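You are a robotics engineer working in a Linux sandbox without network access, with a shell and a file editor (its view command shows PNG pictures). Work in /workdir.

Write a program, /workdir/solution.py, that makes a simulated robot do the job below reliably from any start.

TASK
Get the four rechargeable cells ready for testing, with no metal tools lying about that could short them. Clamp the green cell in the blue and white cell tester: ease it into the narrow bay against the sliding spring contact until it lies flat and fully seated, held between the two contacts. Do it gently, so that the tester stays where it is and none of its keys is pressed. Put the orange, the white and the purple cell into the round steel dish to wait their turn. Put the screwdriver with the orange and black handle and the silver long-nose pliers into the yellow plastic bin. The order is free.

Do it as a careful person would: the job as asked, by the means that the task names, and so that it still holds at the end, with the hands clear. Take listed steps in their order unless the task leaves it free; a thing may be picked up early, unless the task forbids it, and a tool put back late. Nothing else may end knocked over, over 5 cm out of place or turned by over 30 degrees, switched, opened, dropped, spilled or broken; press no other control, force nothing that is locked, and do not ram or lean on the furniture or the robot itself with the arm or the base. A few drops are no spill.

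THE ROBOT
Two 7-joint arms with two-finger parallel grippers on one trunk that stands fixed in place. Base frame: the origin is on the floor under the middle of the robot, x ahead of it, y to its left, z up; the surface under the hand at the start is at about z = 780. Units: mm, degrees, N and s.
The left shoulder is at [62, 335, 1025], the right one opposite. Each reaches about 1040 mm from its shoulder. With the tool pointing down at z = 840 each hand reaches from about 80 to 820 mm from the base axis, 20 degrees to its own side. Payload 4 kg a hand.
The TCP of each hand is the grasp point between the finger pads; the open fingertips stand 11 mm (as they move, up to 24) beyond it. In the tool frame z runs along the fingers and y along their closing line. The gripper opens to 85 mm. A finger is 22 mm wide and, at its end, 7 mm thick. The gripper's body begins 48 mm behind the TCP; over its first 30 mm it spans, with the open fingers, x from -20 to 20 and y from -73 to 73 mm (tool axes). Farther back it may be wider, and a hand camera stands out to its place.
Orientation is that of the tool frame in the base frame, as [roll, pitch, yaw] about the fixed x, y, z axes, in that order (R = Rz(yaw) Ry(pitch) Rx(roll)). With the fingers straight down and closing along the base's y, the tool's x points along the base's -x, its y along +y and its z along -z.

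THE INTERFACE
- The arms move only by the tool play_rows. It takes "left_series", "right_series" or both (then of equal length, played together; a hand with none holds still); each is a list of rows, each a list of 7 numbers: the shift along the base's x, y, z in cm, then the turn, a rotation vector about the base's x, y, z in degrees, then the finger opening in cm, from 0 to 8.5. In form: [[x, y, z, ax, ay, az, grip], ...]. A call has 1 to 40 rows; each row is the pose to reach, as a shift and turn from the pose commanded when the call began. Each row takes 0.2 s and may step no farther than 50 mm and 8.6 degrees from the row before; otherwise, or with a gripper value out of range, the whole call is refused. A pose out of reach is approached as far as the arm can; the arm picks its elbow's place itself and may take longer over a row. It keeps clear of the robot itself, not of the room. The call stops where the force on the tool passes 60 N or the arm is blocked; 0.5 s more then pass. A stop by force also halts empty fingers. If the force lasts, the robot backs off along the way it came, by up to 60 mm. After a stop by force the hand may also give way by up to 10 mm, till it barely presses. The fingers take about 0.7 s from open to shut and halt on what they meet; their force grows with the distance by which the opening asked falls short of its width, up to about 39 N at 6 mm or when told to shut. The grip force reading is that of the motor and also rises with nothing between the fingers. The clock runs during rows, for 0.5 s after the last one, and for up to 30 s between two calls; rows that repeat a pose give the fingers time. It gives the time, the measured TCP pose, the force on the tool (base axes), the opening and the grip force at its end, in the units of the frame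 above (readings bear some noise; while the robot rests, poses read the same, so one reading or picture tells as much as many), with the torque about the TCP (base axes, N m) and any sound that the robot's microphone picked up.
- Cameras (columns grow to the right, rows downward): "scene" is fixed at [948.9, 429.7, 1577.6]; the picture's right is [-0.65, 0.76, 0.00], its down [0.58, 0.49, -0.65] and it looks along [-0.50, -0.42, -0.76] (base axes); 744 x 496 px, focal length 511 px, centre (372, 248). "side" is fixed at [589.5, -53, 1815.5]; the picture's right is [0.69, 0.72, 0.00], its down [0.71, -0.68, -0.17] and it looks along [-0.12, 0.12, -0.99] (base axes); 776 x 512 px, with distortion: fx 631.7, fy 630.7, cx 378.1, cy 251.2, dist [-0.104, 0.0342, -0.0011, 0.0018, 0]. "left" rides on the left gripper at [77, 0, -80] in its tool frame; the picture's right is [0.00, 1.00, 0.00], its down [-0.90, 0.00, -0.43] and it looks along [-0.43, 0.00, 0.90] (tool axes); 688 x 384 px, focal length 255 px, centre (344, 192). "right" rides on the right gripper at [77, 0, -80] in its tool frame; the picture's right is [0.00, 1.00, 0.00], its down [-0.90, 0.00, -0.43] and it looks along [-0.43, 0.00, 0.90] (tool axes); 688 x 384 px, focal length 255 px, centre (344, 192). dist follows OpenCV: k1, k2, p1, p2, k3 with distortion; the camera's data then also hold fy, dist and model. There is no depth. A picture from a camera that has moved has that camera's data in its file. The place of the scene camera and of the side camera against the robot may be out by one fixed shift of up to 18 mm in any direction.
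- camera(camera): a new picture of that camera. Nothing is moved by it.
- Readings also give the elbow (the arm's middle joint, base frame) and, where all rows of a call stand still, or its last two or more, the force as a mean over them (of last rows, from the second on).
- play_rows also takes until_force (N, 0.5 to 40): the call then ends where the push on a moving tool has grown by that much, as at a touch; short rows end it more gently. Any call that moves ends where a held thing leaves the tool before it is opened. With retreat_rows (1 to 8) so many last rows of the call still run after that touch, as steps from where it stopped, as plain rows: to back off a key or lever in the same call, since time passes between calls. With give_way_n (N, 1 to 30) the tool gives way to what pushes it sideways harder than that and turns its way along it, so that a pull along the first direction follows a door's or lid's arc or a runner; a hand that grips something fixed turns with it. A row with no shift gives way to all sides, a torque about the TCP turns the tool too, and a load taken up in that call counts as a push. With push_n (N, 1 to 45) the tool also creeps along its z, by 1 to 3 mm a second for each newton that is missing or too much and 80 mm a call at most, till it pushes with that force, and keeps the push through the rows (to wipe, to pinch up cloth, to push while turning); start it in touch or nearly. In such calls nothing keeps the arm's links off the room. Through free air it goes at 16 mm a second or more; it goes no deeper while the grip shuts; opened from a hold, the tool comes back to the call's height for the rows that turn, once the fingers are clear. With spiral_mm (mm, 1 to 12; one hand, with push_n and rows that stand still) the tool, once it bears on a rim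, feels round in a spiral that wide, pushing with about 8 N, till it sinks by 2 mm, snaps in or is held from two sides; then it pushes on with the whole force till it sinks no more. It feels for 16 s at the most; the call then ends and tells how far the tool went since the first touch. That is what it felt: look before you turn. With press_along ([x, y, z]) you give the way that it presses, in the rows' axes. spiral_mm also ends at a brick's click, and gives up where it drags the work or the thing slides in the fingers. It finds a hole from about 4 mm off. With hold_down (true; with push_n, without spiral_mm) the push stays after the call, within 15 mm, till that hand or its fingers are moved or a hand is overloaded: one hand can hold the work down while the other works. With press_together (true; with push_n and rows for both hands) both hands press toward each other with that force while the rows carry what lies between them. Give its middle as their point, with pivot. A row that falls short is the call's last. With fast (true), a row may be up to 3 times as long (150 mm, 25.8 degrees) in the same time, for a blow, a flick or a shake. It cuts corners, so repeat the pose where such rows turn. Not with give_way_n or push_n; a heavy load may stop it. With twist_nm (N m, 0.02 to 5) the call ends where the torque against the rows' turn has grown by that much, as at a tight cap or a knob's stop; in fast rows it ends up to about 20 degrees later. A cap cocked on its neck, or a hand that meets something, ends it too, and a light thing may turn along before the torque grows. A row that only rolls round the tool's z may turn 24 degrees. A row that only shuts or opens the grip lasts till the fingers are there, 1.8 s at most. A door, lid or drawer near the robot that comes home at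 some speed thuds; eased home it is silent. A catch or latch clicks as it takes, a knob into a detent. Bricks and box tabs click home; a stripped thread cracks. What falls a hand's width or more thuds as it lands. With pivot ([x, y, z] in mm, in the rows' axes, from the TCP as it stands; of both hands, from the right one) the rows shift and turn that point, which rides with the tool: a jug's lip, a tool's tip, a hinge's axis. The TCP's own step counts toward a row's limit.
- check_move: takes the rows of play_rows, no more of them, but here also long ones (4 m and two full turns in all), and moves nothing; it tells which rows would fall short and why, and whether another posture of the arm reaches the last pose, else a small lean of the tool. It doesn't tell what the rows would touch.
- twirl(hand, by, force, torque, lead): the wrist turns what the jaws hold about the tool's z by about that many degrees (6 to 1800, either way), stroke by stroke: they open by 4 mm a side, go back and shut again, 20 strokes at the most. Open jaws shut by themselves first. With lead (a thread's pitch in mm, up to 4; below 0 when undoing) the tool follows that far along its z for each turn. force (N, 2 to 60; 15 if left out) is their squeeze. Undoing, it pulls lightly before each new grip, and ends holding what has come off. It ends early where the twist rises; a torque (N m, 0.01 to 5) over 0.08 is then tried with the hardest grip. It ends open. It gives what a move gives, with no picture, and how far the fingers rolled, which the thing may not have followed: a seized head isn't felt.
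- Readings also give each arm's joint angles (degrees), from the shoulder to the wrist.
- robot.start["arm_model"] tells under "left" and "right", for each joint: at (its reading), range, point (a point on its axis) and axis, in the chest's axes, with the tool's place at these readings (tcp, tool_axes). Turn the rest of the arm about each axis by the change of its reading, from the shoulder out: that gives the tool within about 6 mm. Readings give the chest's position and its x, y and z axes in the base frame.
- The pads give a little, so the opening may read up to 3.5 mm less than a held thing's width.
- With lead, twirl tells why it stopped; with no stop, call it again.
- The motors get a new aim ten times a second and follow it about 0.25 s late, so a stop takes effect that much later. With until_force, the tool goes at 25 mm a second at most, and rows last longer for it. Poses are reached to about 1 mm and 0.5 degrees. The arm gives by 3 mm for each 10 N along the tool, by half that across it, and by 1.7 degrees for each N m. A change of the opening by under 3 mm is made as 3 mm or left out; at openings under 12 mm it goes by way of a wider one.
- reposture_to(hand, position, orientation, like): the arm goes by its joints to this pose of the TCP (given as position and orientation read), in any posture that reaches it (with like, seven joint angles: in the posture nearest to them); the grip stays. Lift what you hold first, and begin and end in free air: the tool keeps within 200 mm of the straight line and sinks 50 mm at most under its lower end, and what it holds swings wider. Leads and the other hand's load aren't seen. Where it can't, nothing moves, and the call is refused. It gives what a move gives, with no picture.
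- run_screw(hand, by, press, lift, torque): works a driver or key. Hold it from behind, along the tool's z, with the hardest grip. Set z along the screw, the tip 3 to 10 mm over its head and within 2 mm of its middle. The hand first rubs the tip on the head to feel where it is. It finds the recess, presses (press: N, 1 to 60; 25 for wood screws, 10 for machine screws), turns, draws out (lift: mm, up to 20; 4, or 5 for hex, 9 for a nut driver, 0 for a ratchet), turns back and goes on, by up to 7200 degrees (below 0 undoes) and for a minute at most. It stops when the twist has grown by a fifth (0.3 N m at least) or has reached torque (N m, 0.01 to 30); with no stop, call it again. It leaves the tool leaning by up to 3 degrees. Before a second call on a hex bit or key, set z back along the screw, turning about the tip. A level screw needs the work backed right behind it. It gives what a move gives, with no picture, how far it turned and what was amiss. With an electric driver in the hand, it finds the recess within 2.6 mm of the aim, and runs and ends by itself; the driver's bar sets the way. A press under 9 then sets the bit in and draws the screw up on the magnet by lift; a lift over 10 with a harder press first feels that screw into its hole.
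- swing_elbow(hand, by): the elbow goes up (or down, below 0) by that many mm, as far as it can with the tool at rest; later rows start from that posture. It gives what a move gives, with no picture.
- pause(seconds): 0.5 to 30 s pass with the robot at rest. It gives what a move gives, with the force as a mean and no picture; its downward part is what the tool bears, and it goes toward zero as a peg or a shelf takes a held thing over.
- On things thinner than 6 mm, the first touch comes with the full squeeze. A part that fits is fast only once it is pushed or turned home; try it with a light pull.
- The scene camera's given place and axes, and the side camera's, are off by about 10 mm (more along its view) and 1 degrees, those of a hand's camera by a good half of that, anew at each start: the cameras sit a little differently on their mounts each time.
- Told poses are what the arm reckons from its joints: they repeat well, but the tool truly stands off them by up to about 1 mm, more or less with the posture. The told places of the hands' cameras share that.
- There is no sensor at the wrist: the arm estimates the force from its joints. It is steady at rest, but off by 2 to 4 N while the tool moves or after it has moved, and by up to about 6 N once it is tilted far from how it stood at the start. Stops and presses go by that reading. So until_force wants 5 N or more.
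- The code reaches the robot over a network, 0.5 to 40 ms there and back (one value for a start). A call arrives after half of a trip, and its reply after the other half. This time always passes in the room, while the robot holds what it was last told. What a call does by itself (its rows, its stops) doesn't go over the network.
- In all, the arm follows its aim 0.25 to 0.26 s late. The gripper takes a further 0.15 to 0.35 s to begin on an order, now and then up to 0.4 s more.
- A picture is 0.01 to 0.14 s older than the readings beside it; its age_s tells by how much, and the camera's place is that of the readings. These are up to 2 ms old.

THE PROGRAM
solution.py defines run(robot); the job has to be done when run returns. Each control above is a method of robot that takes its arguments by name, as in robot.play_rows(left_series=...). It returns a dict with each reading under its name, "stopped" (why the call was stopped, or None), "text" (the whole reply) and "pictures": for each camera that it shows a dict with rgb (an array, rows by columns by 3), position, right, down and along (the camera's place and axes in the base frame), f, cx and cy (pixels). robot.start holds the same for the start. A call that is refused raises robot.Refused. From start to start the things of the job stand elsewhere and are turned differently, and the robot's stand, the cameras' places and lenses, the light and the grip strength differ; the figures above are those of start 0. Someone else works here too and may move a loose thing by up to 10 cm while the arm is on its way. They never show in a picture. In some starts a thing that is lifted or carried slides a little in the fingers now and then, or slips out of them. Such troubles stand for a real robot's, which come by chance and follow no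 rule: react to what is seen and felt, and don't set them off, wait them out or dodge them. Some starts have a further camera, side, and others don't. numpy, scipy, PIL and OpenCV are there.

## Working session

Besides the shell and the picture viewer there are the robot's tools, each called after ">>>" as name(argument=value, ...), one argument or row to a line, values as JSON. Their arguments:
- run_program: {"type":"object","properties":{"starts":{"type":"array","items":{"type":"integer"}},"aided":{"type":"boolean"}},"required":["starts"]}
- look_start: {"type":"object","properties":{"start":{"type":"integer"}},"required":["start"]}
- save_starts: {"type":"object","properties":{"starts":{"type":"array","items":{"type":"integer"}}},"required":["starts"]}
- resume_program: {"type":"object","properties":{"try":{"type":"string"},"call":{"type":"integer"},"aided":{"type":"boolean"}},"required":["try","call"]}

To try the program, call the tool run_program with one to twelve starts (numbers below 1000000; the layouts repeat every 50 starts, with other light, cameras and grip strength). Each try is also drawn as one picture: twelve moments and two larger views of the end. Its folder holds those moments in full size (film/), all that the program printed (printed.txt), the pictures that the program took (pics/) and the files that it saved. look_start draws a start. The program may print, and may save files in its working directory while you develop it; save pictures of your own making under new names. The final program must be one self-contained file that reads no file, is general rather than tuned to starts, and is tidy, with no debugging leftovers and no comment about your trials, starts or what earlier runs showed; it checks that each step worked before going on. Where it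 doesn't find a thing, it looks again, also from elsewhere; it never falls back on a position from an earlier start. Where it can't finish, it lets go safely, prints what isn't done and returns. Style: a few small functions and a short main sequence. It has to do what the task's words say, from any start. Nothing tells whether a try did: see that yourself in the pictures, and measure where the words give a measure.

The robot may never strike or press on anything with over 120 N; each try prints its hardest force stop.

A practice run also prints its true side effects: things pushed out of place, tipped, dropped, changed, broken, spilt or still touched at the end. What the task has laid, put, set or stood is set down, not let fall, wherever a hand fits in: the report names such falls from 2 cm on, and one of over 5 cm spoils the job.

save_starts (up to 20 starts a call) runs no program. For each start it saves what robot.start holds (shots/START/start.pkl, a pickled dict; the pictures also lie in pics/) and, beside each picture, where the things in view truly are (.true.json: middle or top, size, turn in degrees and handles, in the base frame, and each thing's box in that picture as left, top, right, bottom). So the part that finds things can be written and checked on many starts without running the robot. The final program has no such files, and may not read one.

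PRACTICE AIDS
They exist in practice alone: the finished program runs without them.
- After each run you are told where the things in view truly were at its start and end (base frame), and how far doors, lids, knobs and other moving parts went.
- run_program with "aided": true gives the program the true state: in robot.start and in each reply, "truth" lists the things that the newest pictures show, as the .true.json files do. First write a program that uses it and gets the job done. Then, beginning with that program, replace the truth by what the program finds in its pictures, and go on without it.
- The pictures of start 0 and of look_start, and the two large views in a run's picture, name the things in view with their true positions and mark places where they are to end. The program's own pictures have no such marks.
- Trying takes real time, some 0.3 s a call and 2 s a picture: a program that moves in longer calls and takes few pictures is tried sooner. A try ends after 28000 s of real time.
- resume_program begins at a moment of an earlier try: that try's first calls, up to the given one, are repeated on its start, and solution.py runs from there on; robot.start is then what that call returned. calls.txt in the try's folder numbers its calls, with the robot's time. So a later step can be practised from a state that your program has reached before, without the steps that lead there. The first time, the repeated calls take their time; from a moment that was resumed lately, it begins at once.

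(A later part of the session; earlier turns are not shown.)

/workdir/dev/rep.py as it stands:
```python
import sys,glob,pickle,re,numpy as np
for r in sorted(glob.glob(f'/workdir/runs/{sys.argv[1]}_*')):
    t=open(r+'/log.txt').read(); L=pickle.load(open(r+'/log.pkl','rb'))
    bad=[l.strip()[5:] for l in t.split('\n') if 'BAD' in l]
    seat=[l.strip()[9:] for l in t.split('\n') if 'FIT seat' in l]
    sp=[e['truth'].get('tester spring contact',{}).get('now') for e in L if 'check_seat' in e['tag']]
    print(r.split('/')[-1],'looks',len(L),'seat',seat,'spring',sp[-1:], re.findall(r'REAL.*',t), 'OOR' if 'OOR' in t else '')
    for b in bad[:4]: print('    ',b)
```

>>> run_program(
  starts=[27,28,29,30,31,32,33,34],
  aided=true,
)

```text
start 27: the program ran to its end; ended at 585 s after 236 calls; force stops 0; side effects: none; picture: runs/023_start27/film.png
truly, at the start (base frame, mm): green rechargeable cell middle [293.0, -68.0, 787.0], turned -179.0 degrees; cell tester bay top [414.0, -207.0, 798.0], turned -78.0 degrees; orange rechargeable cell middle [315.0, -144.0, 787.0], turned -99.0 degrees; steel parts dish middle [570.0, 110.0, 801.0], turned -90.0 degrees; white rechargeable cell middle [575.0, -139.0, 787.0], turned -174.0 degrees; purple rechargeable cell middle [397.0, -117.0, 787.0], turned 152.0 degrees; cross screwdriver middle [554.0, -25.0, 795.0], turned -172.0 degrees; hardware bin middle [335.0, 115.0, 842.0], turned -90.0 degrees; long-nose pliers middle [714.0, 2.0, 783.0], turned -12.0 degrees; tester zero button middle [420.0, -226.0, 800.0], slid to -0.0 (shut 0.0, open 2.0); tester hold button middle [432.0, -225.0, 800.0], slid to -0.0 (shut 0.0, open 2.0); tester off button middle [408.0, -229.0, 800.0], slid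 to -0.0 (shut 0.0, open 2.0); tester test button middle [445.0, -223.0, 800.0], slid to -0.0 (shut 0.0, open 2.0); tester on button middle [459.0, -221.0, 800.0], slid to -0.0 (shut 0.0, open 2.0); blue and white cell tester middle [455.0, -210.0, 795.0], turned -90.0 degrees; shielding bag with spare parts middle [356.0, -230.0, 786.0], turned -90.0 degrees
truly, at the end (base frame, mm): green rechargeable cell middle [414.0, -208.0, 805.0], turned 102.0 degrees; cell tester bay top [414.0, -208.0, 798.0], turned -78.0 degrees; orange rechargeable cell middle [591.0, 133.0, 801.0], turned -26.0 degrees; steel parts dish middle [570.0, 110.0, 801.0], turned -90.0 degrees; white rechargeable cell middle [600.0, 86.0, 801.0], turned -75.0 degrees; purple rechargeable cell middle [550.0, 132.0, 801.0], turned 33.0 degrees; cross screwdriver middle [333.0, 87.0, 800.0], turned -23.0 degrees; hardware bin middle [335.0, 115.0, 842.0], turned -90.0 degrees; long-nose pliers middle [350.0, 123.0, 787.0], turned 67.0 degrees; red link wire middle [278.0, -560.0, 849.0]; red link wire middle [281.0, -549.0, 846.0]; black link wire middle [270.0, -556.0, 846.0]; sensor wire middle [347.0, -482.0, 835.0]; black link wire middle [284.0, -561.0, 839.0]; fan wire middle [316.0, -580.0, 839.0]; red meter wire middle [325.0, -586.0, 835.0]
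truly, parts that move: tester zero button slides from 0 (shut) to 2 (open) mm: -0 at the start, -0 to -0 on the way, -0 at the end; tester hold button slides from 0 (shut) to 2 (open) mm: -0 at the start, -0 to -0 on the way, -0 at the end; tester off button slides from 0 (shut) to 2 (open) mm: -0 at the start, -0 to -0 on the way, -0 at the end; tester test button slides from 0 (shut) to 2 (open) mm: -0 at the start, -0 to -0 on the way, -0 at the end; tester on button slides from 0 (shut) to 2 (open) mm: -0 at the start, -0 to -0 on the way, -0 at the end; pliers handle turns from 0 (shut) to 28 (open) degrees: -0 at the start, -0 to -0 on the way, -0 at the end; alcohol spray trigger turns from 0 (shut) to 20 (open) degrees: -0 at the start, -0 to -0 on the way, -0 at the end; tester spring contact slides from 0 (shut) to 4 (open) mm: -0 at the start, -0 to 0.5 on the way, 0.5 at the end
white cell: it has slid in the fingers

start 28: the program ran to its end; ended at 592 s after 225 calls; force stops 0; side effects: none; picture: runs/023_start28/film.png
truly, at the start (base frame, mm): green rechargeable cell middle [367.0, -58.0, 787.0], turned 20.0 degrees; cell tester bay top [514.0, -207.0, 798.0], turned -78.0 degrees; orange rechargeable cell middle [373.0, -151.0, 787.0], turned 177.0 degrees; steel parts dish middle [670.0, 110.0, 801.0], turned -90.0 degrees; white rechargeable cell middle [685.0, -162.0, 787.0], turned 28.0 degrees; purple rechargeable cell middle [515.0, -112.0, 787.0], turned -132.0 degrees; cross screwdriver middle [691.0, -29.0, 795.0], turned 2.0 degrees; hardware bin middle [434.0, 96.0, 842.0], turned -84.0 degrees; long-nose pliers middle [830.0, 89.0, 783.0], turned -13.0 degrees; tester off button middle [508.0, -229.0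, 800.0], slid to -0.0 (shut 0.0, open 2.0); tester zero button middle [520.0, -226.0, 800.0], slid to -0.0 (shut 0.0, open 2.0); tester hold button middle [532.0, -225.0, 800.0], slid to -0.0 (shut 0.0, open 2.0); shielding bag with spare parts middle [456.0, -230.0, 786.0], turned -90.0 degrees; inlet wire middle [414.0, -343.0, 817.0]; tester test button middle [545.0, -223.0, 800.0], slid to -0.0 (shut 0.0, open 2.0); mains fan rotor middle [373.0, -303.0, 800.0], turned to -0.0 degrees (shut 0.0, open 360.0)
truly, at the end (base frame, mm): green rechargeable cell middle [516.0, -206.0, 805.0], turned 102.0 degrees; cell tester bay top [516.0, -206.0, 798.0], turned -78.0 degrees; orange rechargeable cell middle [688.0, 86.0, 801.0], turned -134.0 degrees; steel parts dish middle [670.0, 110.0, 801.0], turned -90.0 degrees; white rechargeable cell middle [635.0, 109.0, 801.0], turned -123.0 degrees; purple rechargeable cell middle [700.0, 114.0, 801.0], turned -122.0 degrees; cross screwdriver middle [435.0, 78.0, 803.0], turned -15.0 degrees; hardware bin middle [434.0, 96.0, 842.0], turned -84.0 degrees; long-nose pliers middle [480.0, 93.0, 787.0], turned -59.0 degrees; black link wire middle [370.0, -556.0, 846.0]; red link wire middle [378.0, -560.0, 849.0]; red link wire middle [381.0, -549.0, 846.0]; yellow control board middle [323.0, -550.0, 815.0], turned -90.0 degrees; black link wire middle [384.0, -561.0, 839.0]; sensor wire middle [447.0, -482.0, 835.0]; switch wire middle [368.0, -392.0, 800.0]
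truly, parts that move: tester off button slides from 0 (shut) to 2 (open) mm: -0 at the start, -0 to -0 on the way, -0 at the end; tester zero button slides from 0 (shut) to 2 (open) mm: -0 at the start, -0 to -0 on the way, -0 at the end; tester hold button slides from 0 (shut) to 2 (open) mm: -0 at the start, -0 to -0 on the way, -0 at the end; tester test button slides from 0 (shut) to 2 (open) mm: -0 at the start, -0 to -0 on the way, -0 at the end; mains fan rotor turns from 0 (shut) to 360 (open) degrees: -0 at the start, -0 to -0 on the way, -0 at the end; pliers handle turns from 0 (shut) to 28 (open) degrees: -0 at the start, -0 to 0.9 on the way, 0.8 at the end; tester on button slides from 0 (shut) to 2 (open) mm: -0 at the start, -0 to -0 on the way, -0 at the end; tester spring contact slides from 0 (shut) to 4 (open) mm: -0 at the start, -0 to 0.4 on the way, 0.4 at the end
orange cell: the hand met something

start 29: the program ran to its end; ended at 566 s after 239 calls; force stops 0; side effects: none; picture: runs/023_start29/film.png
truly, at the start (base frame, mm): green rechargeable cell middle [314.0, -76.0, 787.0], turned -91.0 degrees; cell tester bay top [464.0, -207.0, 798.0], turned -78.0 degrees; orange rechargeable cell middle [297.0, -128.0, 787.0], turned 53.0 degrees; steel parts dish middle [628.0, 111.0, 801.0], turned 92.0 degrees; white rechargeable cell middle [650.0, -150.0, 787.0], turned -90.0 degrees; purple rechargeable cell middle [405.0, -109.0, 787.0], turned -171.0 degrees; cross screwdriver middle [495.0, -16.0, 795.0], turned 175.0 degrees; hardware bin middle [358.0, 119.0, 842.0], turned 88.0 degrees; long-nose pliers middle [846.0, 148.0, 783.0], turned 89.0 degrees; inlet wire middle [364.0, -343.0, 817.0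]; earth wire middle [375.0, -333.0, 806.0]; shielding bag with spare parts middle [406.0, -229.0, 786.0], turned -90.0 degrees; mains fan rotor middle [323.0, -303.0, 800.0], turned to -0.0 degrees (shut 0.0, open 360.0); brown live wire middle [362.0, -346.0, 806.0]; black barrel plug middle [412.0, -275.0, 785.0], turned -92.0 degrees; blue and white cell tester middle [505.0, -209.0, 795.0], turned -90.0 degrees
truly, at the end (base frame, mm): green rechargeable cell middle [463.0, -210.0, 805.0], turned -77.0 degrees; cell tester bay top [462.0, -210.0, 798.0], turned -77.0 degrees; orange rechargeable cell middle [619.0, 84.0, 801.0], turned 118.0 degrees; steel parts dish middle [628.0, 111.0, 801.0], turned 92.0 degrees; white rechargeable cell middle [593.0, 109.0, 801.0], turned -49.0 degrees; purple rechargeable cell middle [638.0, 138.0, 801.0], turned -62.0 degrees; cross screwdriver middle [356.0, 95.0, 805.0], turned -160.0 degrees; hardware bin middle [358.0, 119.0, 842.0], turned 88.0 degrees; long-nose pliers middle [384.0, 120.0, 787.0], turned 55.0 degrees; black link wire middle [320.0, -556.0, 846.0]; red link wire middle [328.0, -560.0, 849.0]; red link wire middle [331.0, -549.0, 846.0]; black link wire middle [334.0, -561.0, 839.0]; sensor wire middle [397.0, -482.0, 835.0]; yellow control board middle [273.0, -550.0, 815.0], turned -90.0 degrees; fan wire middle [366.0, -580.0, 839.0]
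truly, parts that move: mains fan rotor turns from 0 (shut) to 360 (open) degrees: -0 at the start, -0 to -0 on the way, -0 at the end; pliers handle turns from 0 (shut) to 28 (open) degrees: -0 at the start, -0 to 0.5 on the way, 0 at the end; tester off button slides from 0 (shut) to 2 (open) mm: -0 at the start, -0 to -0 on the way, -0 at the end; tester zero button slides from 0 (shut) to 2 (open) mm: -0 at the start, -0 to -0 on the way, -0 at the end; tester hold button slides from 0 (shut) to 2 (open) mm: -0 at the start, -0 to -0 on the way, -0 at the end; tester test button slides from 0 (shut) to 2 (open) mm: -0 at the start, -0 to -0 on the way, -0 at the end; tester on button slides from 0 (shut) to 2 (open) mm: -0 at the start, -0 to -0 on the way, -0 at the end; tester spring contact slides from 0 (shut) to 4 (open) mm: -0 at the start, -0 to 1.1 on the way, 0.4 at the end
pliers: the pliers moved

start 30: the program ran to its end; ended at 597 s after 233 calls; force stops 0; side effects: none; picture: runs/023_start30/film.png
truly, at the start (base frame, mm): green rechargeable cell middle [320.0, -65.0, 787.0], turned 109.0 degrees; cell tester bay top [464.0, -207.0, 798.0], turned -78.0 degrees; orange rechargeable cell middle [334.0, -125.0, 787.0], turned 124.0 degrees; steel parts dish middle [620.0, 110.0, 801.0], turned -90.0 degrees; white rechargeable cell middle [650.0, -150.0, 787.0], turned -90.0 degrees; purple rechargeable cell middle [461.0, -121.0, 787.0], turned -156.0 degrees; cross screwdriver middle [614.0, -65.0, 795.0], turned 27.0 degrees; hardware bin middle [410.0, 89.0, 842.0], turned -92.0 degrees; long-nose pliers middle [777.0, 103.0, 783.0], turned 167.0 degrees; tester spring contact middle [440.0, -212.0, 804.0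], slid to -0.0 (shut 0.0, open 4.0); inlet wire middle [364.0, -343.0, 817.0]; tester off button middle [458.0, -229.0, 800.0], slid to -0.0 (shut 0.0, open 2.0); tester zero button middle [470.0, -226.0, 800.0], slid to -0.0 (shut 0.0, open 2.0); earth wire middle [375.0, -333.0, 806.0]; tester hold button middle [482.0, -225.0, 800.0], slid to -0.0 (shut 0.0, open 2.0); tester test button middle [495.0, -223.0, 800.0], slid to -0.0 (shut 0.0, open 2.0)
truly, at the end (base frame, mm): green rechargeable cell middle [466.0, -207.0, 805.0], turned 102.0 degrees; cell tester bay top [466.0, -208.0, 798.0], turned -78.0 degrees; orange rechargeable cell middle [618.0, 146.0, 801.0], turned 122.0 degrees; steel parts dish middle [620.0, 110.0, 801.0], turned -90.0 degrees; white rechargeable cell middle [595.0, 95.0, 801.0], turned -73.0 degrees; purple rechargeable cell middle [649.0, 116.0, 801.0], turned -58.0 degrees; cross screwdriver middle [413.0, 93.0, 799.0], turned 25.0 degrees; hardware bin middle [410.0, 89.0, 842.0], turned -92.0 degrees; long-nose pliers middle [451.0, 79.0, 787.0], turned -73.0 degrees; black link wire middle [320.0, -556.0, 846.0]; red link wire middle [328.0, -560.0, 849.0]; red link wire middle [331.0, -549.0, 846.0]; black link wire middle [334.0, -561.0, 839.0]; sensor wire middle [397.0, -482.0, 835.0]; yellow control board middle [273.0, -550.0, 815.0], turned -90.0 degrees; fan wire middle [366.0, -580.0, 839.0]
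truly, parts that move: tester spring contact slides from 0 (shut) to 4 (open) mm: -0 at the start, -0 to 0.5 on the way, 0.5 at the end; tester off button slides from 0 (shut) to 2 (open) mm: -0 at the start, -0 to -0 on the way, -0 at the end; tester zero button slides from 0 (shut) to 2 (open) mm: -0 at the start, -0 to -0 on the way, -0 at the end; tester hold button slides from 0 (shut) to 2 (open) mm: -0 at the start, -0 to -0 on the way, -0 at the end; tester test button slides from 0 (shut) to 2 (open) mm: -0 at the start, -0 to -0 on the way, -0 at the end; pliers handle turns from 0 (shut) to 28 (open) degrees: -0 at the start, -0 to 12.9 on the way, 9.5 at the end; mains fan rotor turns from 0 (shut) to 360 (open) degrees: -0 at the start, -0 to -0 on the way, -0 at the end; tester on button slides from 0 (shut) to 2 (open) mm: -0 at the start, -0 to -0 on the way, -0 at the end
white cell: the bin moved
green cell: the bin moved

start 31: the program ran to its end; ended at 785 s after 300 calls; force stops 0; side effects: none; picture: runs/023_start31/film.png
truly, at the start (base frame, mm): green rechargeable cell middle [323.0, -61.0, 787.0], turned 47.0 degrees; cell tester bay top [464.0, -207.0, 798.0], turned -78.0 degrees; orange rechargeable cell middle [359.0, -147.0, 787.0], turned -115.0 degrees; steel parts dish middle [620.0, 110.0, 801.0], turned -90.0 degrees; white rechargeable cell middle [577.0, -135.0, 787.0], turned 95.0 degrees; purple rechargeable cell middle [420.0, -110.0, 787.0], turned -90.0 degrees; cross screwdriver middle [580.0, -40.0, 795.0], turned -10.0 degrees; hardware bin middle [385.0, 115.0, 842.0], turned -90.0 degrees; long-nose pliers middle [770.0, 17.0, 783.0], turned 168.0 degrees; tester off button middle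 [458.0, -229.0, 800.0], slid to -0.0 (shut 0.0, open 2.0); tester zero button middle [470.0, -226.0, 800.0], slid to -0.0 (shut 0.0, open 2.0); tester hold button middle [482.0, -225.0, 800.0], slid to -0.0 (shut 0.0, open 2.0); tester test button middle [495.0, -223.0, 800.0], slid to -0.0 (shut 0.0, open 2.0); tester on button middle [509.0, -221.0, 800.0], slid to -0.0 (shut 0.0, open 2.0); shielding bag with spare parts middle [406.0, -230.0, 786.0], turned -90.0 degrees; inlet wire middle [364.0, -343.0, 817.0]
truly, at the end (base frame, mm): green rechargeable cell middle [459.0, -201.0, 805.0], turned -85.0 degrees; cell tester bay top [459.0, -200.0, 798.0], turned -85.0 degrees; orange rechargeable cell middle [585.0, 114.0, 801.0], turned 47.0 degrees; steel parts dish middle [620.0, 110.0, 801.0], turned -90.0 degrees; white rechargeable cell middle [634.0, 86.0, 801.0], turned -127.0 degrees; purple rechargeable cell middle [650.0, 114.0, 801.0], turned -126.0 degrees; cross screwdriver middle [383.0, 137.0, 799.0], turned 20.0 degrees; hardware bin middle [384.0, 115.0, 842.0], turned -90.0 degrees; long-nose pliers middle [355.0, 92.0, 787.0], turned 92.0 degrees; black link wire middle [320.0, -556.0, 846.0]; red link wire middle [328.0, -560.0, 849.0]; red link wire middle [331.0, -549.0, 846.0]; black link wire middle [334.0, -561.0, 839.0]; yellow control board middle [273.0, -550.0, 815.0], turned -90.0 degrees; sensor wire middle [397.0, -482.0, 835.0]; fan wire middle [366.0, -580.0, 839.0]
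truly, parts that move: tester off button slides from 0 (shut) to 2 (open) mm: -0 at the start, -0 to -0 on the way, -0 at the end; tester zero button slides from 0 (shut) to 2 (open) mm: -0 at the start, -0 to -0 on the way, -0 at the end; tester hold button slides from 0 (shut) to 2 (open) mm: -0 at the start, -0 to -0 on the way, -0 at the end; tester test button slides from 0 (shut) to 2 (open) mm: -0 at the start, -0 to -0 on the way, -0 at the end; tester on button slides from 0 (shut) to 2 (open) mm: -0 at the start, -0 to -0 on the way, -0 at the end; pliers handle turns from 0 (shut) to 28 (open) degrees: -0 at the start, -0 to 3.4 on the way, 3.2 at the end; mains fan rotor turns from 0 (shut) to 360 (open) degrees: -0 at the start, -0 to -0 on the way, -0 at the end; tester spring contact slides from 0 (shut) to 4 (open) mm: -0 at the start, -0 to 0.5 on the way, 0.5 at the end
white cell: the arm did not get there
white cell: the hand met something
white cell: the arm did not get there
white cell: the arm did not get there
white cell: the arm did not get there
white cell: the arm did not get there
white cell: the arm did not get there
white cell: the arm did not get there
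orange cell: the white cell moved
green cell: the white cell moved
white cell: the white cell moved
white cell: the fingers met something
white cell: the arm did not get there
white cell: the hand met something

start 32: the program ran to its end; ended at 628 s after 261 calls; force stops 0; side effects: none; picture: runs/023_start32/film.png
truly, at the start (base frame, mm): green rechargeable cell middle [330.0, 60.0, 787.0], turned -90.0 degrees; cell tester bay top [464.0, -107.0, 798.0], turned -78.0 degrees; orange rechargeable cell middle [310.0, -30.0, 787.0], turned -90.0 degrees; steel parts dish middle [620.0, 225.0, 801.0], turned 162.0 degrees; white rechargeable cell middle [638.0, -56.0, 787.0], turned -11.0 degrees; purple rechargeable cell middle [440.0, -2.0, 787.0], turned 5.0 degrees; cross screwdriver middle [561.0, 74.0, 795.0], turned -170.0 degrees; hardware bin middle [385.0, 215.0, 842.0], turned -90.0 degrees; long-nose pliers middle [760.0, 140.0, 783.0], turned 0.0 degrees; inlet wire middle [364.0, -243.0, 817.0]; earth wire middle [375.0, -233.0, 806.0]; mains fan rotor middle [323.0, -203.0, 800.0], turned to -0.0 degrees (shut 0.0, open 360.0); brown live wire middle [362.0, -246.0, 806.0]; black mains panel middle [317.0, -207.0, 799.0], turned -90.0 degrees; shielding bag with spare parts middle [406.0, -130.0, 786.0], turned -90.0 degrees; black barrel plug middle [412.0, -175.0, 785.0], turned -92.0 degrees
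truly, at the end (base frame, mm): green rechargeable cell middle [466.0, -106.0, 805.0], turned -78.0 degrees; cell tester bay top [465.0, -107.0, 798.0], turned -78.0 degrees; orange rechargeable cell middle [611.0, 257.0, 801.0], turned 168.0 degrees; steel parts dish middle [620.0, 225.0, 801.0], turned 162.0 degrees; white rechargeable cell middle [595.0, 201.0, 801.0], turned 81.0 degrees; purple rechargeable cell middle [651.0, 227.0, 801.0], turned -100.0 degrees; cross screwdriver middle [385.0, 191.0, 797.0], turned -18.0 degrees; hardware bin middle [385.0, 215.0, 842.0], turned -90.0 degrees; long-nose pliers middle [397.0, 223.0, 787.0], turned 67.0 degrees; red link wire middle [328.0, -460.0, 849.0]; black link wire middle [320.0, -456.0, 846.0]; red link wire middle [331.0, -449.0, 846.0]; black link wire middle [334.0, -461.0, 839.0]; yellow control board middle [273.0, -450.0, 815.0], turned -90.0 degrees; fan wire middle [366.0, -480.0, 839.0]; red meter wire middle [375.0, -486.0, 835.0]
truly, parts that move: mains fan rotor turns from 0 (shut) to 360 (open) degrees: -0 at the start, -0 to -0 on the way, -0 at the end; pliers handle turns from 0 (shut) to 28 (open) degrees: -0 at the start, -0 to -0 on the way, -0 at the end; alcohol spray trigger turns from 0 (shut) to 20 (open) degrees: -0 at the start, -0 to -0 on the way, -0 at the end; tester on button slides from 0 (shut) to 2 (open) mm: -0 at the start, -0 to -0 on the way, -0 at the end; tester off button slides from 0 (shut) to 2 (open) mm: -0 at the start, -0 to -0 on the way, -0 at the end; tester test button slides from 0 (shut) to 2 (open) mm: -0 at the start, -0 to -0 on the way, -0 at the end; tester hold button slides from 0 (shut) to 2 (open) mm: -0 at the start, -0 to -0 on the way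, -0 at the end; tester zero button slides from 0 (shut) to 2 (open) mm: -0 at the start, -0 to -0 on the way, -0 at the end
screwdriver: it has slipped from the fingers
screwdriver: the screwdriver moved

start 33: the program ran to its end; ended at 601 s after 227 calls; force stops 0; side effects: none; picture: runs/023_start33/film.png
truly, at the start (base frame, mm): green rechargeable cell middle [325.0, 19.0, 787.0], turned -79.0 degrees; cell tester bay top [464.0, -107.0, 798.0], turned -78.0 degrees; orange rechargeable cell middle [308.0, -50.0, 787.0], turned -70.0 degrees; steel parts dish middle [623.0, 176.0, 801.0], turned -11.0 degrees; white rechargeable cell middle [638.0, -32.0, 787.0], turned 152.0 degrees; purple rechargeable cell middle [480.0, -14.0, 787.0], turned -91.0 degrees; cross screwdriver middle [563.0, 46.0, 795.0], turned 178.0 degrees; hardware bin middle [364.0, 165.0, 842.0], turned 95.0 degrees; long-nose pliers middle [786.0, 81.0, 783.0], turned 179.0 degrees; inlet wire middle [364.0, -243.0, 817.0]; earth wire middle [375.0, -233.0, 806.0]; brown live wire middle [362.0, -246.0, 806.0]; tester off button middle [458.0, -129.0, 800.0], slid to -0.0 (shut 0.0, open 2.0); tester zero button middle [470.0, -126.0, 800.0], slid to -0.0 (shut 0.0, open 2.0); tester hold button middle [482.0, -125.0, 800.0], slid to -0.0 (shut 0.0, open 2.0); tester test button middle [495.0, -123.0, 800.0], slid to -0.0 (shut 0.0, open 2.0)
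truly, at the end (base frame, mm): green rechargeable cell middle [465.0, -106.0, 805.0], turned -78.0 degrees; cell tester bay top [465.0, -106.0, 798.0], turned -78.0 degrees; orange rechargeable cell middle [605.0, 208.0, 801.0], turned 160.0 degrees; steel parts dish middle [623.0, 176.0, 801.0], turned -11.0 degrees; white rechargeable cell middle [651.0, 168.0, 801.0], turned 21.0 degrees; purple rechargeable cell middle [605.0, 150.0, 801.0], turned 137.0 degrees; cross screwdriver middle [366.0, 144.0, 806.0], turned -154.0 degrees; hardware bin middle [364.0, 165.0, 842.0], turned 95.0 degrees; long-nose pliers middle [362.0, 136.0, 787.0], turned -89.0 degrees; red link wire middle [328.0, -460.0, 849.0]; black link wire middle [320.0, -456.0, 846.0]; red link wire middle [331.0, -449.0, 846.0]; black link wire middle [334.0, -461.0, 839.0]; yellow control board middle [273.0, -450.0, 815.0], turned -90.0 degrees; fan wire middle [366.0, -480.0, 839.0]; red meter wire middle [375.0, -486.0, 835.0]
truly, parts that move: tester off button slides from 0 (shut) to 2 (open) mm: -0 at the start, -0 to -0 on the way, -0 at the end; tester zero button slides from 0 (shut) to 2 (open) mm: -0 at the start, -0 to -0 on the way, -0 at the end; tester hold button slides from 0 (shut) to 2 (open) mm: -0 at the start, -0 to -0 on the way, -0 at the end; tester test button slides from 0 (shut) to 2 (open) mm: -0 at the start, -0 to -0 on the way, -0 at the end; alcohol spray trigger turns from 0 (shut) to 20 (open) degrees: -0 at the start, -0 to -0 on the way, -0 at the end; pliers handle turns from 0 (shut) to 28 (open) degrees: -0 at the start, -0 to 5.1 on the way, 5.1 at the end; mains fan rotor turns from 0 (shut) to 360 (open) degrees: -0 at the start, -0 to -0 on the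 way, -0 at the end; tester on button slides from 0 (shut) to 2 (open) mm: -0 at the start, -0 to -0 on the way, -0 at the end
pliers: the arm did not get there
pliers: it has slipped from the fingers
pliers: lost sight of the pliers
white cell: it has slid in the fingers

start 34: the program ran to its end; ended at 560 s after 220 calls; force stops 0; side effects: none; picture: runs/023_start34/film.png
truly, at the start (base frame, mm): green rechargeable cell middle [324.0, 48.0, 787.0], turned -42.0 degrees; cell tester bay top [464.0, -107.0, 798.0], turned -78.0 degrees; orange rechargeable cell middle [299.0, -28.0, 787.0], turned -1.0 degrees; steel parts dish middle [625.0, 175.0, 801.0], turned -4.0 degrees; white rechargeable cell middle [650.0, -50.0, 787.0], turned -90.0 degrees; purple rechargeable cell middle [408.0, -10.0, 787.0], turned -41.0 degrees; cross screwdriver middle [562.0, 34.0, 795.0], turned 19.0 degrees; hardware bin middle [351.0, 216.0, 842.0], turned 72.0 degrees; long-nose pliers middle [760.0, 140.0, 783.0], turned 0.0 degrees; inlet wire middle [364.0, -243.0, 817.0]; earth wire middle [375.0, -233.0, 806.0]; mains fan rotor middle [323.0, -203.0, 800.0], turned to -0.0 degrees (shut 0.0, open 360.0); brown live wire middle [362.0, -246.0, 806.0]; black mains panel middle [317.0, -207.0, 799.0], turned -90.0 degrees; shielding bag with spare parts middle [406.0, -130.0, 786.0], turned -90.0 degrees; black barrel plug middle [412.0, -175.0, 785.0], turned -92.0 degrees
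truly, at the end (base frame, mm): green rechargeable cell middle [464.0, -105.0, 805.0], turned -79.0 degrees; cell tester bay top [463.0, -105.0, 798.0], turned -79.0 degrees; orange rechargeable cell middle [626.0, 207.0, 801.0], turned -179.0 degrees; steel parts dish middle [625.0, 175.0, 801.0], turned -4.0 degrees; white rechargeable cell middle [662.0, 165.0, 801.0], turned -168.0 degrees; purple rechargeable cell middle [588.0, 178.0, 801.0], turned -128.0 degrees; cross screwdriver middle [367.0, 254.0, 795.0], turned 148.0 degrees; hardware bin middle [351.0, 216.0, 842.0], turned 72.0 degrees; long-nose pliers middle [351.0, 262.0, 787.0], turned 50.0 degrees; red link wire middle [328.0, -460.0, 849.0]; black link wire middle [320.0, -456.0, 846.0]; red link wire middle [331.0, -449.0, 846.0]; black link wire middle [334.0, -461.0, 839.0]; yellow control board middle [273.0, -450.0, 815.0], turned -90.0 degrees; fan wire middle [366.0, -480.0, 839.0]; red meter wire middle [375.0, -486.0, 835.0]
truly, parts that move: mains fan rotor turns from 0 (shut) to 360 (open) degrees: -0 at the start, -0 to -0 on the way, -0 at the end; pliers handle turns from 0 (shut) to 28 (open) degrees: -0 at the start, -0 to 0.6 on the way, 0.6 at the end; alcohol spray trigger turns from 0 (shut) to 20 (open) degrees: -0 at the start, -0 to -0 on the way, -0 at the end; tester test button slides from 0 (shut) to 2 (open) mm: -0 at the start, -0 to -0 on the way, -0 at the end; tester off button slides from 0 (shut) to 2 (open) mm: -0 at the start, -0 to -0 on the way, -0 at the end; tester on button slides from 0 (shut) to 2 (open) mm: -0 at the start, -0 to -0 on the way, -0 at the end; tester hold button slides from 0 (shut) to 2 (open) mm: -0 at the start, -0 to -0 on the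 way, -0 at the end; tester zero button slides from 0 (shut) to 2 (open) mm: -0 at the start, -0 to -0 on the way, -0 at the end
white cell: it has slid in the fingers
```

```bash
cd /workdir; cat > dev/seg.sh <<'E'
#!/bin/bash
# seg.sh run "from" "to" [nth] [drop-regex]
f=/workdir/runs/$1/log.txt; a=$(grep -n "$2" $f | sed -n "${4:-1}p" | cut -d: -f1); tail -n +$a $f | awk -v t="$3" 'NR>1 && $0 ~ t {exit} {print}' | grep -v "${5:-XXXX}" | sed 's/transfer\///g; s/bring_home\///; s/ F \[/ [/; s/\/move\/follow//; s/\/follow//; s/stopped in row \([0-9]*\) ([a-z]* hand): /STOP\1 /; s/  */ /g' | cut -c1-165
E
chmod +x dev/seg.sh; python3 dev/rep.py 023; dev/seg.sh 023_start31 "JOB white" "JOB purple" 1 "SPOT \(bin\|scr\|pli\|[opg].* cell\)" | head -64
```

```text
023_start27 looks 62 seat ['[ 1.4  -0.58 -0.71  0.55  0.97] 0.84'] spring [0.5] ['REAL 640.0 CPU 78.7'] 
     tester 0.94 [ 421.1 -210.7  780. ] 11.6 err [ 6.3 -5.   0. ] 0.1 BAD
023_start28 looks 59 seat ['[ 1.15 -0.48 -1.33 -0.72  0.72] 0.82'] spring [0.4] ['REAL 655.5 CPU 87.7'] OOR
     bin 0.90 [438.7 100.  780. ] 5.2 err [5.1 3.5 0. ] -0.8 BAD
     tester 0.93 [ 522.6 -207.3  780. ] 12.2 err [ 8.4 -2.   0. ] 0.7 BAD
023_start29 looks 63 seat ['[ 0.77 -0.55 -0.52 -0.12  0.36] 0.79'] spring [0.4] ['REAL 597.1 CPU 81.0'] 
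     bin 0.96 [352.2 117.1 780. ] 178.2 err [5.8 2.1 0. ] 0.2 BAD
     tester 0.93 [ 461.5 -213.3  780. ] 11.7 err [-3.7 -5.7  0. ] 0.2 BAD
023_start30 looks 63 seat ['[ 1.75  0.47 -0.78 -0.45  0.4 ] 0.87'] spring [0.5] ['REAL 645.3 CPU 99.1'] 
     bin 0.86 [417.5  98.6 780. ] -2.3 err [7.2 9.8 0. ] -0.3 BAD
     pliers 0.66 [473.6 104.3 783.5] 23.6 err [ 0.  -2.1  0. ] -6.8 BAD  open1
     bin 0.77 [392.8  89.9 780. ] 178.4 err [-17.3   0.3   0. ] -179.6 BAD JUMP 20
023_start31 looks 74 seat ['[-0.67 -0.84 -0.44 -0.11 -0.34] 0.86'] spring [0.5] ['REAL 855.7 CPU 137.1'] OOR
     bin 0.92 [377.  115.4 780. ] 0.46 err [-8.   0.4  0. ] 0.5 BAD
     pliers 0.87 [785.9  -8.7 780. ] -93.1 err [-6.1  1.9  0.5] -3.5 BAD  open1
     white cell 0.80 [ 462.3 -202.5  798. ] 11.0 err [122.6  48.9  18. ] 4.0 BAD JUMP 132
     white cell 0.54 [ 462.  -200.9  798. ] 12.3 err [122.7  47.3  18. ] 5.3 BAD
023_start32 looks 68 seat ['[-0.46  0.18 -0.97 -0.13 -0.29] 0.80'] spring [0.4] ['REAL 642.8 CPU 85.3'] 
023_start33 looks 60 seat ['[-0.29 -0.12 -0.95 -0.23  0.63] 0.84'] spring [0.5] ['REAL 646.6 CPU 97.4'] 
     screwdriver 0.49 [412.8 165.8 783.5] -154.4 err [ 6.4  1.  -7.5] -0.4 BAD
023_start34 looks 58 seat ['[-0.75  0.07 -0.03  0.16  0.12] 0.82'] spring [0.4] ['REAL 612.4 CPU 80.3'] 
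JOB white cell
 GRASP left -13.8 [ 6. 4.9 29.5] [ 12. -15. 180.] 14
 PLACE left 13.2 [-29.4 -21. 14. ] -20.0
 GRASP right -12.1 [ 9.8 2.9 28.1] [ 7. -25. 180.] 14
 PLACE right 13.2 [-16.8 31.5 14. ] -120.0
 256.1 left travel/park/swing [ 250. 450.2 1150.1] gap 85.2 [0. 0. 0.] j7 4.5 
 259.9 right travel/swing [ 559.8 -148.8 996. ] gap 85.2 [ 0.3 -2.2 -0.7] j7 -15.3 OOR
PRINT white cell: the arm did not get there
 GRASP left -13.8 [ 6. 4.9 29.5] [ 12. -15. 180.] 14
 PLACE left 13.2 [-29.4 -21. 14. ] -20.0
 GRASP right -13.4 [ 5.8 3.6 28.7] [ 9. -15. 180.] 14
 PLACE right 13.1 [-12.6 31.5 14. ] -120.0
 265.5 right pick_up/travel/swing [ 582.6 -131.1 989.9] gap 85.2 [-0.2 -0.9 1.3] j7 -14.2 
 267.6 right pick_up/set_grip [ 582.8 -131.3 990. ] gap 30.1 [-0.2 -0.9 1.2] j7 -14.2 
LOOK 28 pick_up/confirm/look
 SPOT tester 0.95 [ 464. -206.6 780. ] 11.7 err [0.1 0.4 0. ] 0.2 
 SPOT white cell 0.95 [ 576.9 -135.3 780. ] 5.3 err [0.2 0.3 0. ] 0.3 
 273.7 right pick_up/lower [ 582.5 -131.5 858.1] gap 30.1 [-1. -0.5 1.4] j7 -14.8 
LOOK 29 pick_up/confirm/look
 SPOT tester 0.93 [ 463.9 -206.6 780. ] 11.6 err [-0. 0.5 0. ] 0.1 
 SPOT white cell 0.85 [ 575. -135.1 780. ] 5.0 err [ 2. -0.1 0. ] -0.0 
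 274.9 right pick_up [ 580.4 -131.2 848.7] gap 30.1 [-0.1 -0.2 -0.2] j7 -15.0 
 277.0 right pick_up/lower [ 580.4 -131.1 809.7] gap 30.1 [-0.2 -0.5 4. ] j7 -15.2 
 278.9 right pick_up/set_grip [ 580.5 -131. 809.2] gap 13.9 [ 1. -1.9 2.4] j7 -15.5 
 280.2 right pick_up/lift [ 580. -131.1 854.4] gap 13.9 [ 1.3 -0.3 1.2] j7 -15.4 
 281.2 right pick_up/lift [ 580.2 -131. 878.3] gap 13.9 [ 0.7 -0.4 0.7] j7 -15.3 
 282.3 right lift/rise [ 580.6 -130.7 908.9] gap 13.9 [ 0. -1.3 1.4] j7 -15.1 
 283.4 right lift/rise [ 579.4 -131.3 990.6] gap 13.9 [ 0. -0.9 0.3] j7 -14.5 
LOOK 30 pick_up/lift/look
 FIT gauge [-0.63 -0.33 -0.12] 0.69
 PLACE right 13.1 [-12.6 31.5 14. ] -120.0
 290.2 right approach/travel/swing [591. 117.7 990.5] gap 13.9 [-0.8 -1.8 -0.3] j7 -107.0 
LOOK 31 put_away/approach/confirm/look
 FIT gauge [-8.6 0.2 8.1] 0.59
 SPOT dish 0.74 [619.2 113.7 780. ] 173.9 err [-0.8 3.7 0. ] 0.0 
 295.2 right approach/lower [582.8 89.8 949.6] gap 13.9 [ 0.2 -0.2 1.4] j7 -67.5 OOR
LOOK 32 put_away/approach/confirm/look
 FIT gauge [-0.95 0.01 0.35] 0.25
 SPOT dish 0.84 [621. 113.6 780. ] 179.8 err [1. 3.6 0. ] 0.0 
 296.4 right put_away/lower [583. 89.1 946.7] gap 13.9 [0.6 0.3 0.1] j7 -65.2 OOR
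PRINT white cell: the hand met something
 PLACE right 13.2 [-29.4 -21. 14. ] -20.0
 299.6 right swing/rise [559.5 73.3 989.9] gap 13.9 [ 0.1 -0.6 0.2] j7 -55.7 
 305.2 right travel/swing [606.9 103.1 989. ] gap 13.9 [ 0.9 -0.6 -0.7] j7 -175.1 OOR
PRINT white cell: the arm did not get there
 PLACE right 13.2 [-29.4 -21. 14. ] -20.0
 307.8 right travel/swing [606.9 103.1 989.3] gap 13.9 [ 0.8 -0.6 -0.7] j7 -175.1 OOR
PRINT white cell: the arm did not get there
 PLACE right 13.2 [-29.4 -21. 14. ] -20.0
 310.3 right travel/swing [606.9 103.1 989.3] gap 13.9 [ 0.9 -0.6 -0.8] j7 -175.1 OOR
PRINT white cell: the arm did not get there
 PLACE right 13.2 [-29.4 -21. 14. ] -20.0
 313.0 right travel/swing [606.9 103.1 989.3] gap 13.9 [ 0.8 -0.6 -0.8] j7 -175.1 OOR
PRINT white cell: the arm did not get there
 PLACE right 13.2 [-29.4 -21. 14. ] -20.0
 315.4 right travel/swing [606.9 103.1 989.3] gap 13.9 [ 0.9 -0.6 -0.8] j7 -175.1 OOR
PRINT white cell: the arm did not get there
 PLACE right 13.2 [-29.4 -21. 14. ] -20.0
 317.9 right travel/swing [606.9 103.1 989.3] gap 13.9 [ 0.9 -0.6 -0.8] j7 -175.1 OOR
PRINT white cell: the arm did not get there
 326.7 right put_back/travel/swing [ 580.4 -130.8 990.6] gap 13.9 [1.6 0.2 1.5] j7 -13.2 
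 334.4 right put_back/lower [ 580.2 -131. 809.6] gap 13.9 [ 0.1 -0.8 3.9] j7 -15.2 
 336.1 right release/set_grip [ 580.5 -131.3 809.4] gap 22.9 [ 1. -1.7 3.7] j7 -15.2 
 337.2 right put_back/rise [ 580.8 -130.9 838.5] gap 22.9 [ 1. -0.8 -0.3] j7 -15.1 
```

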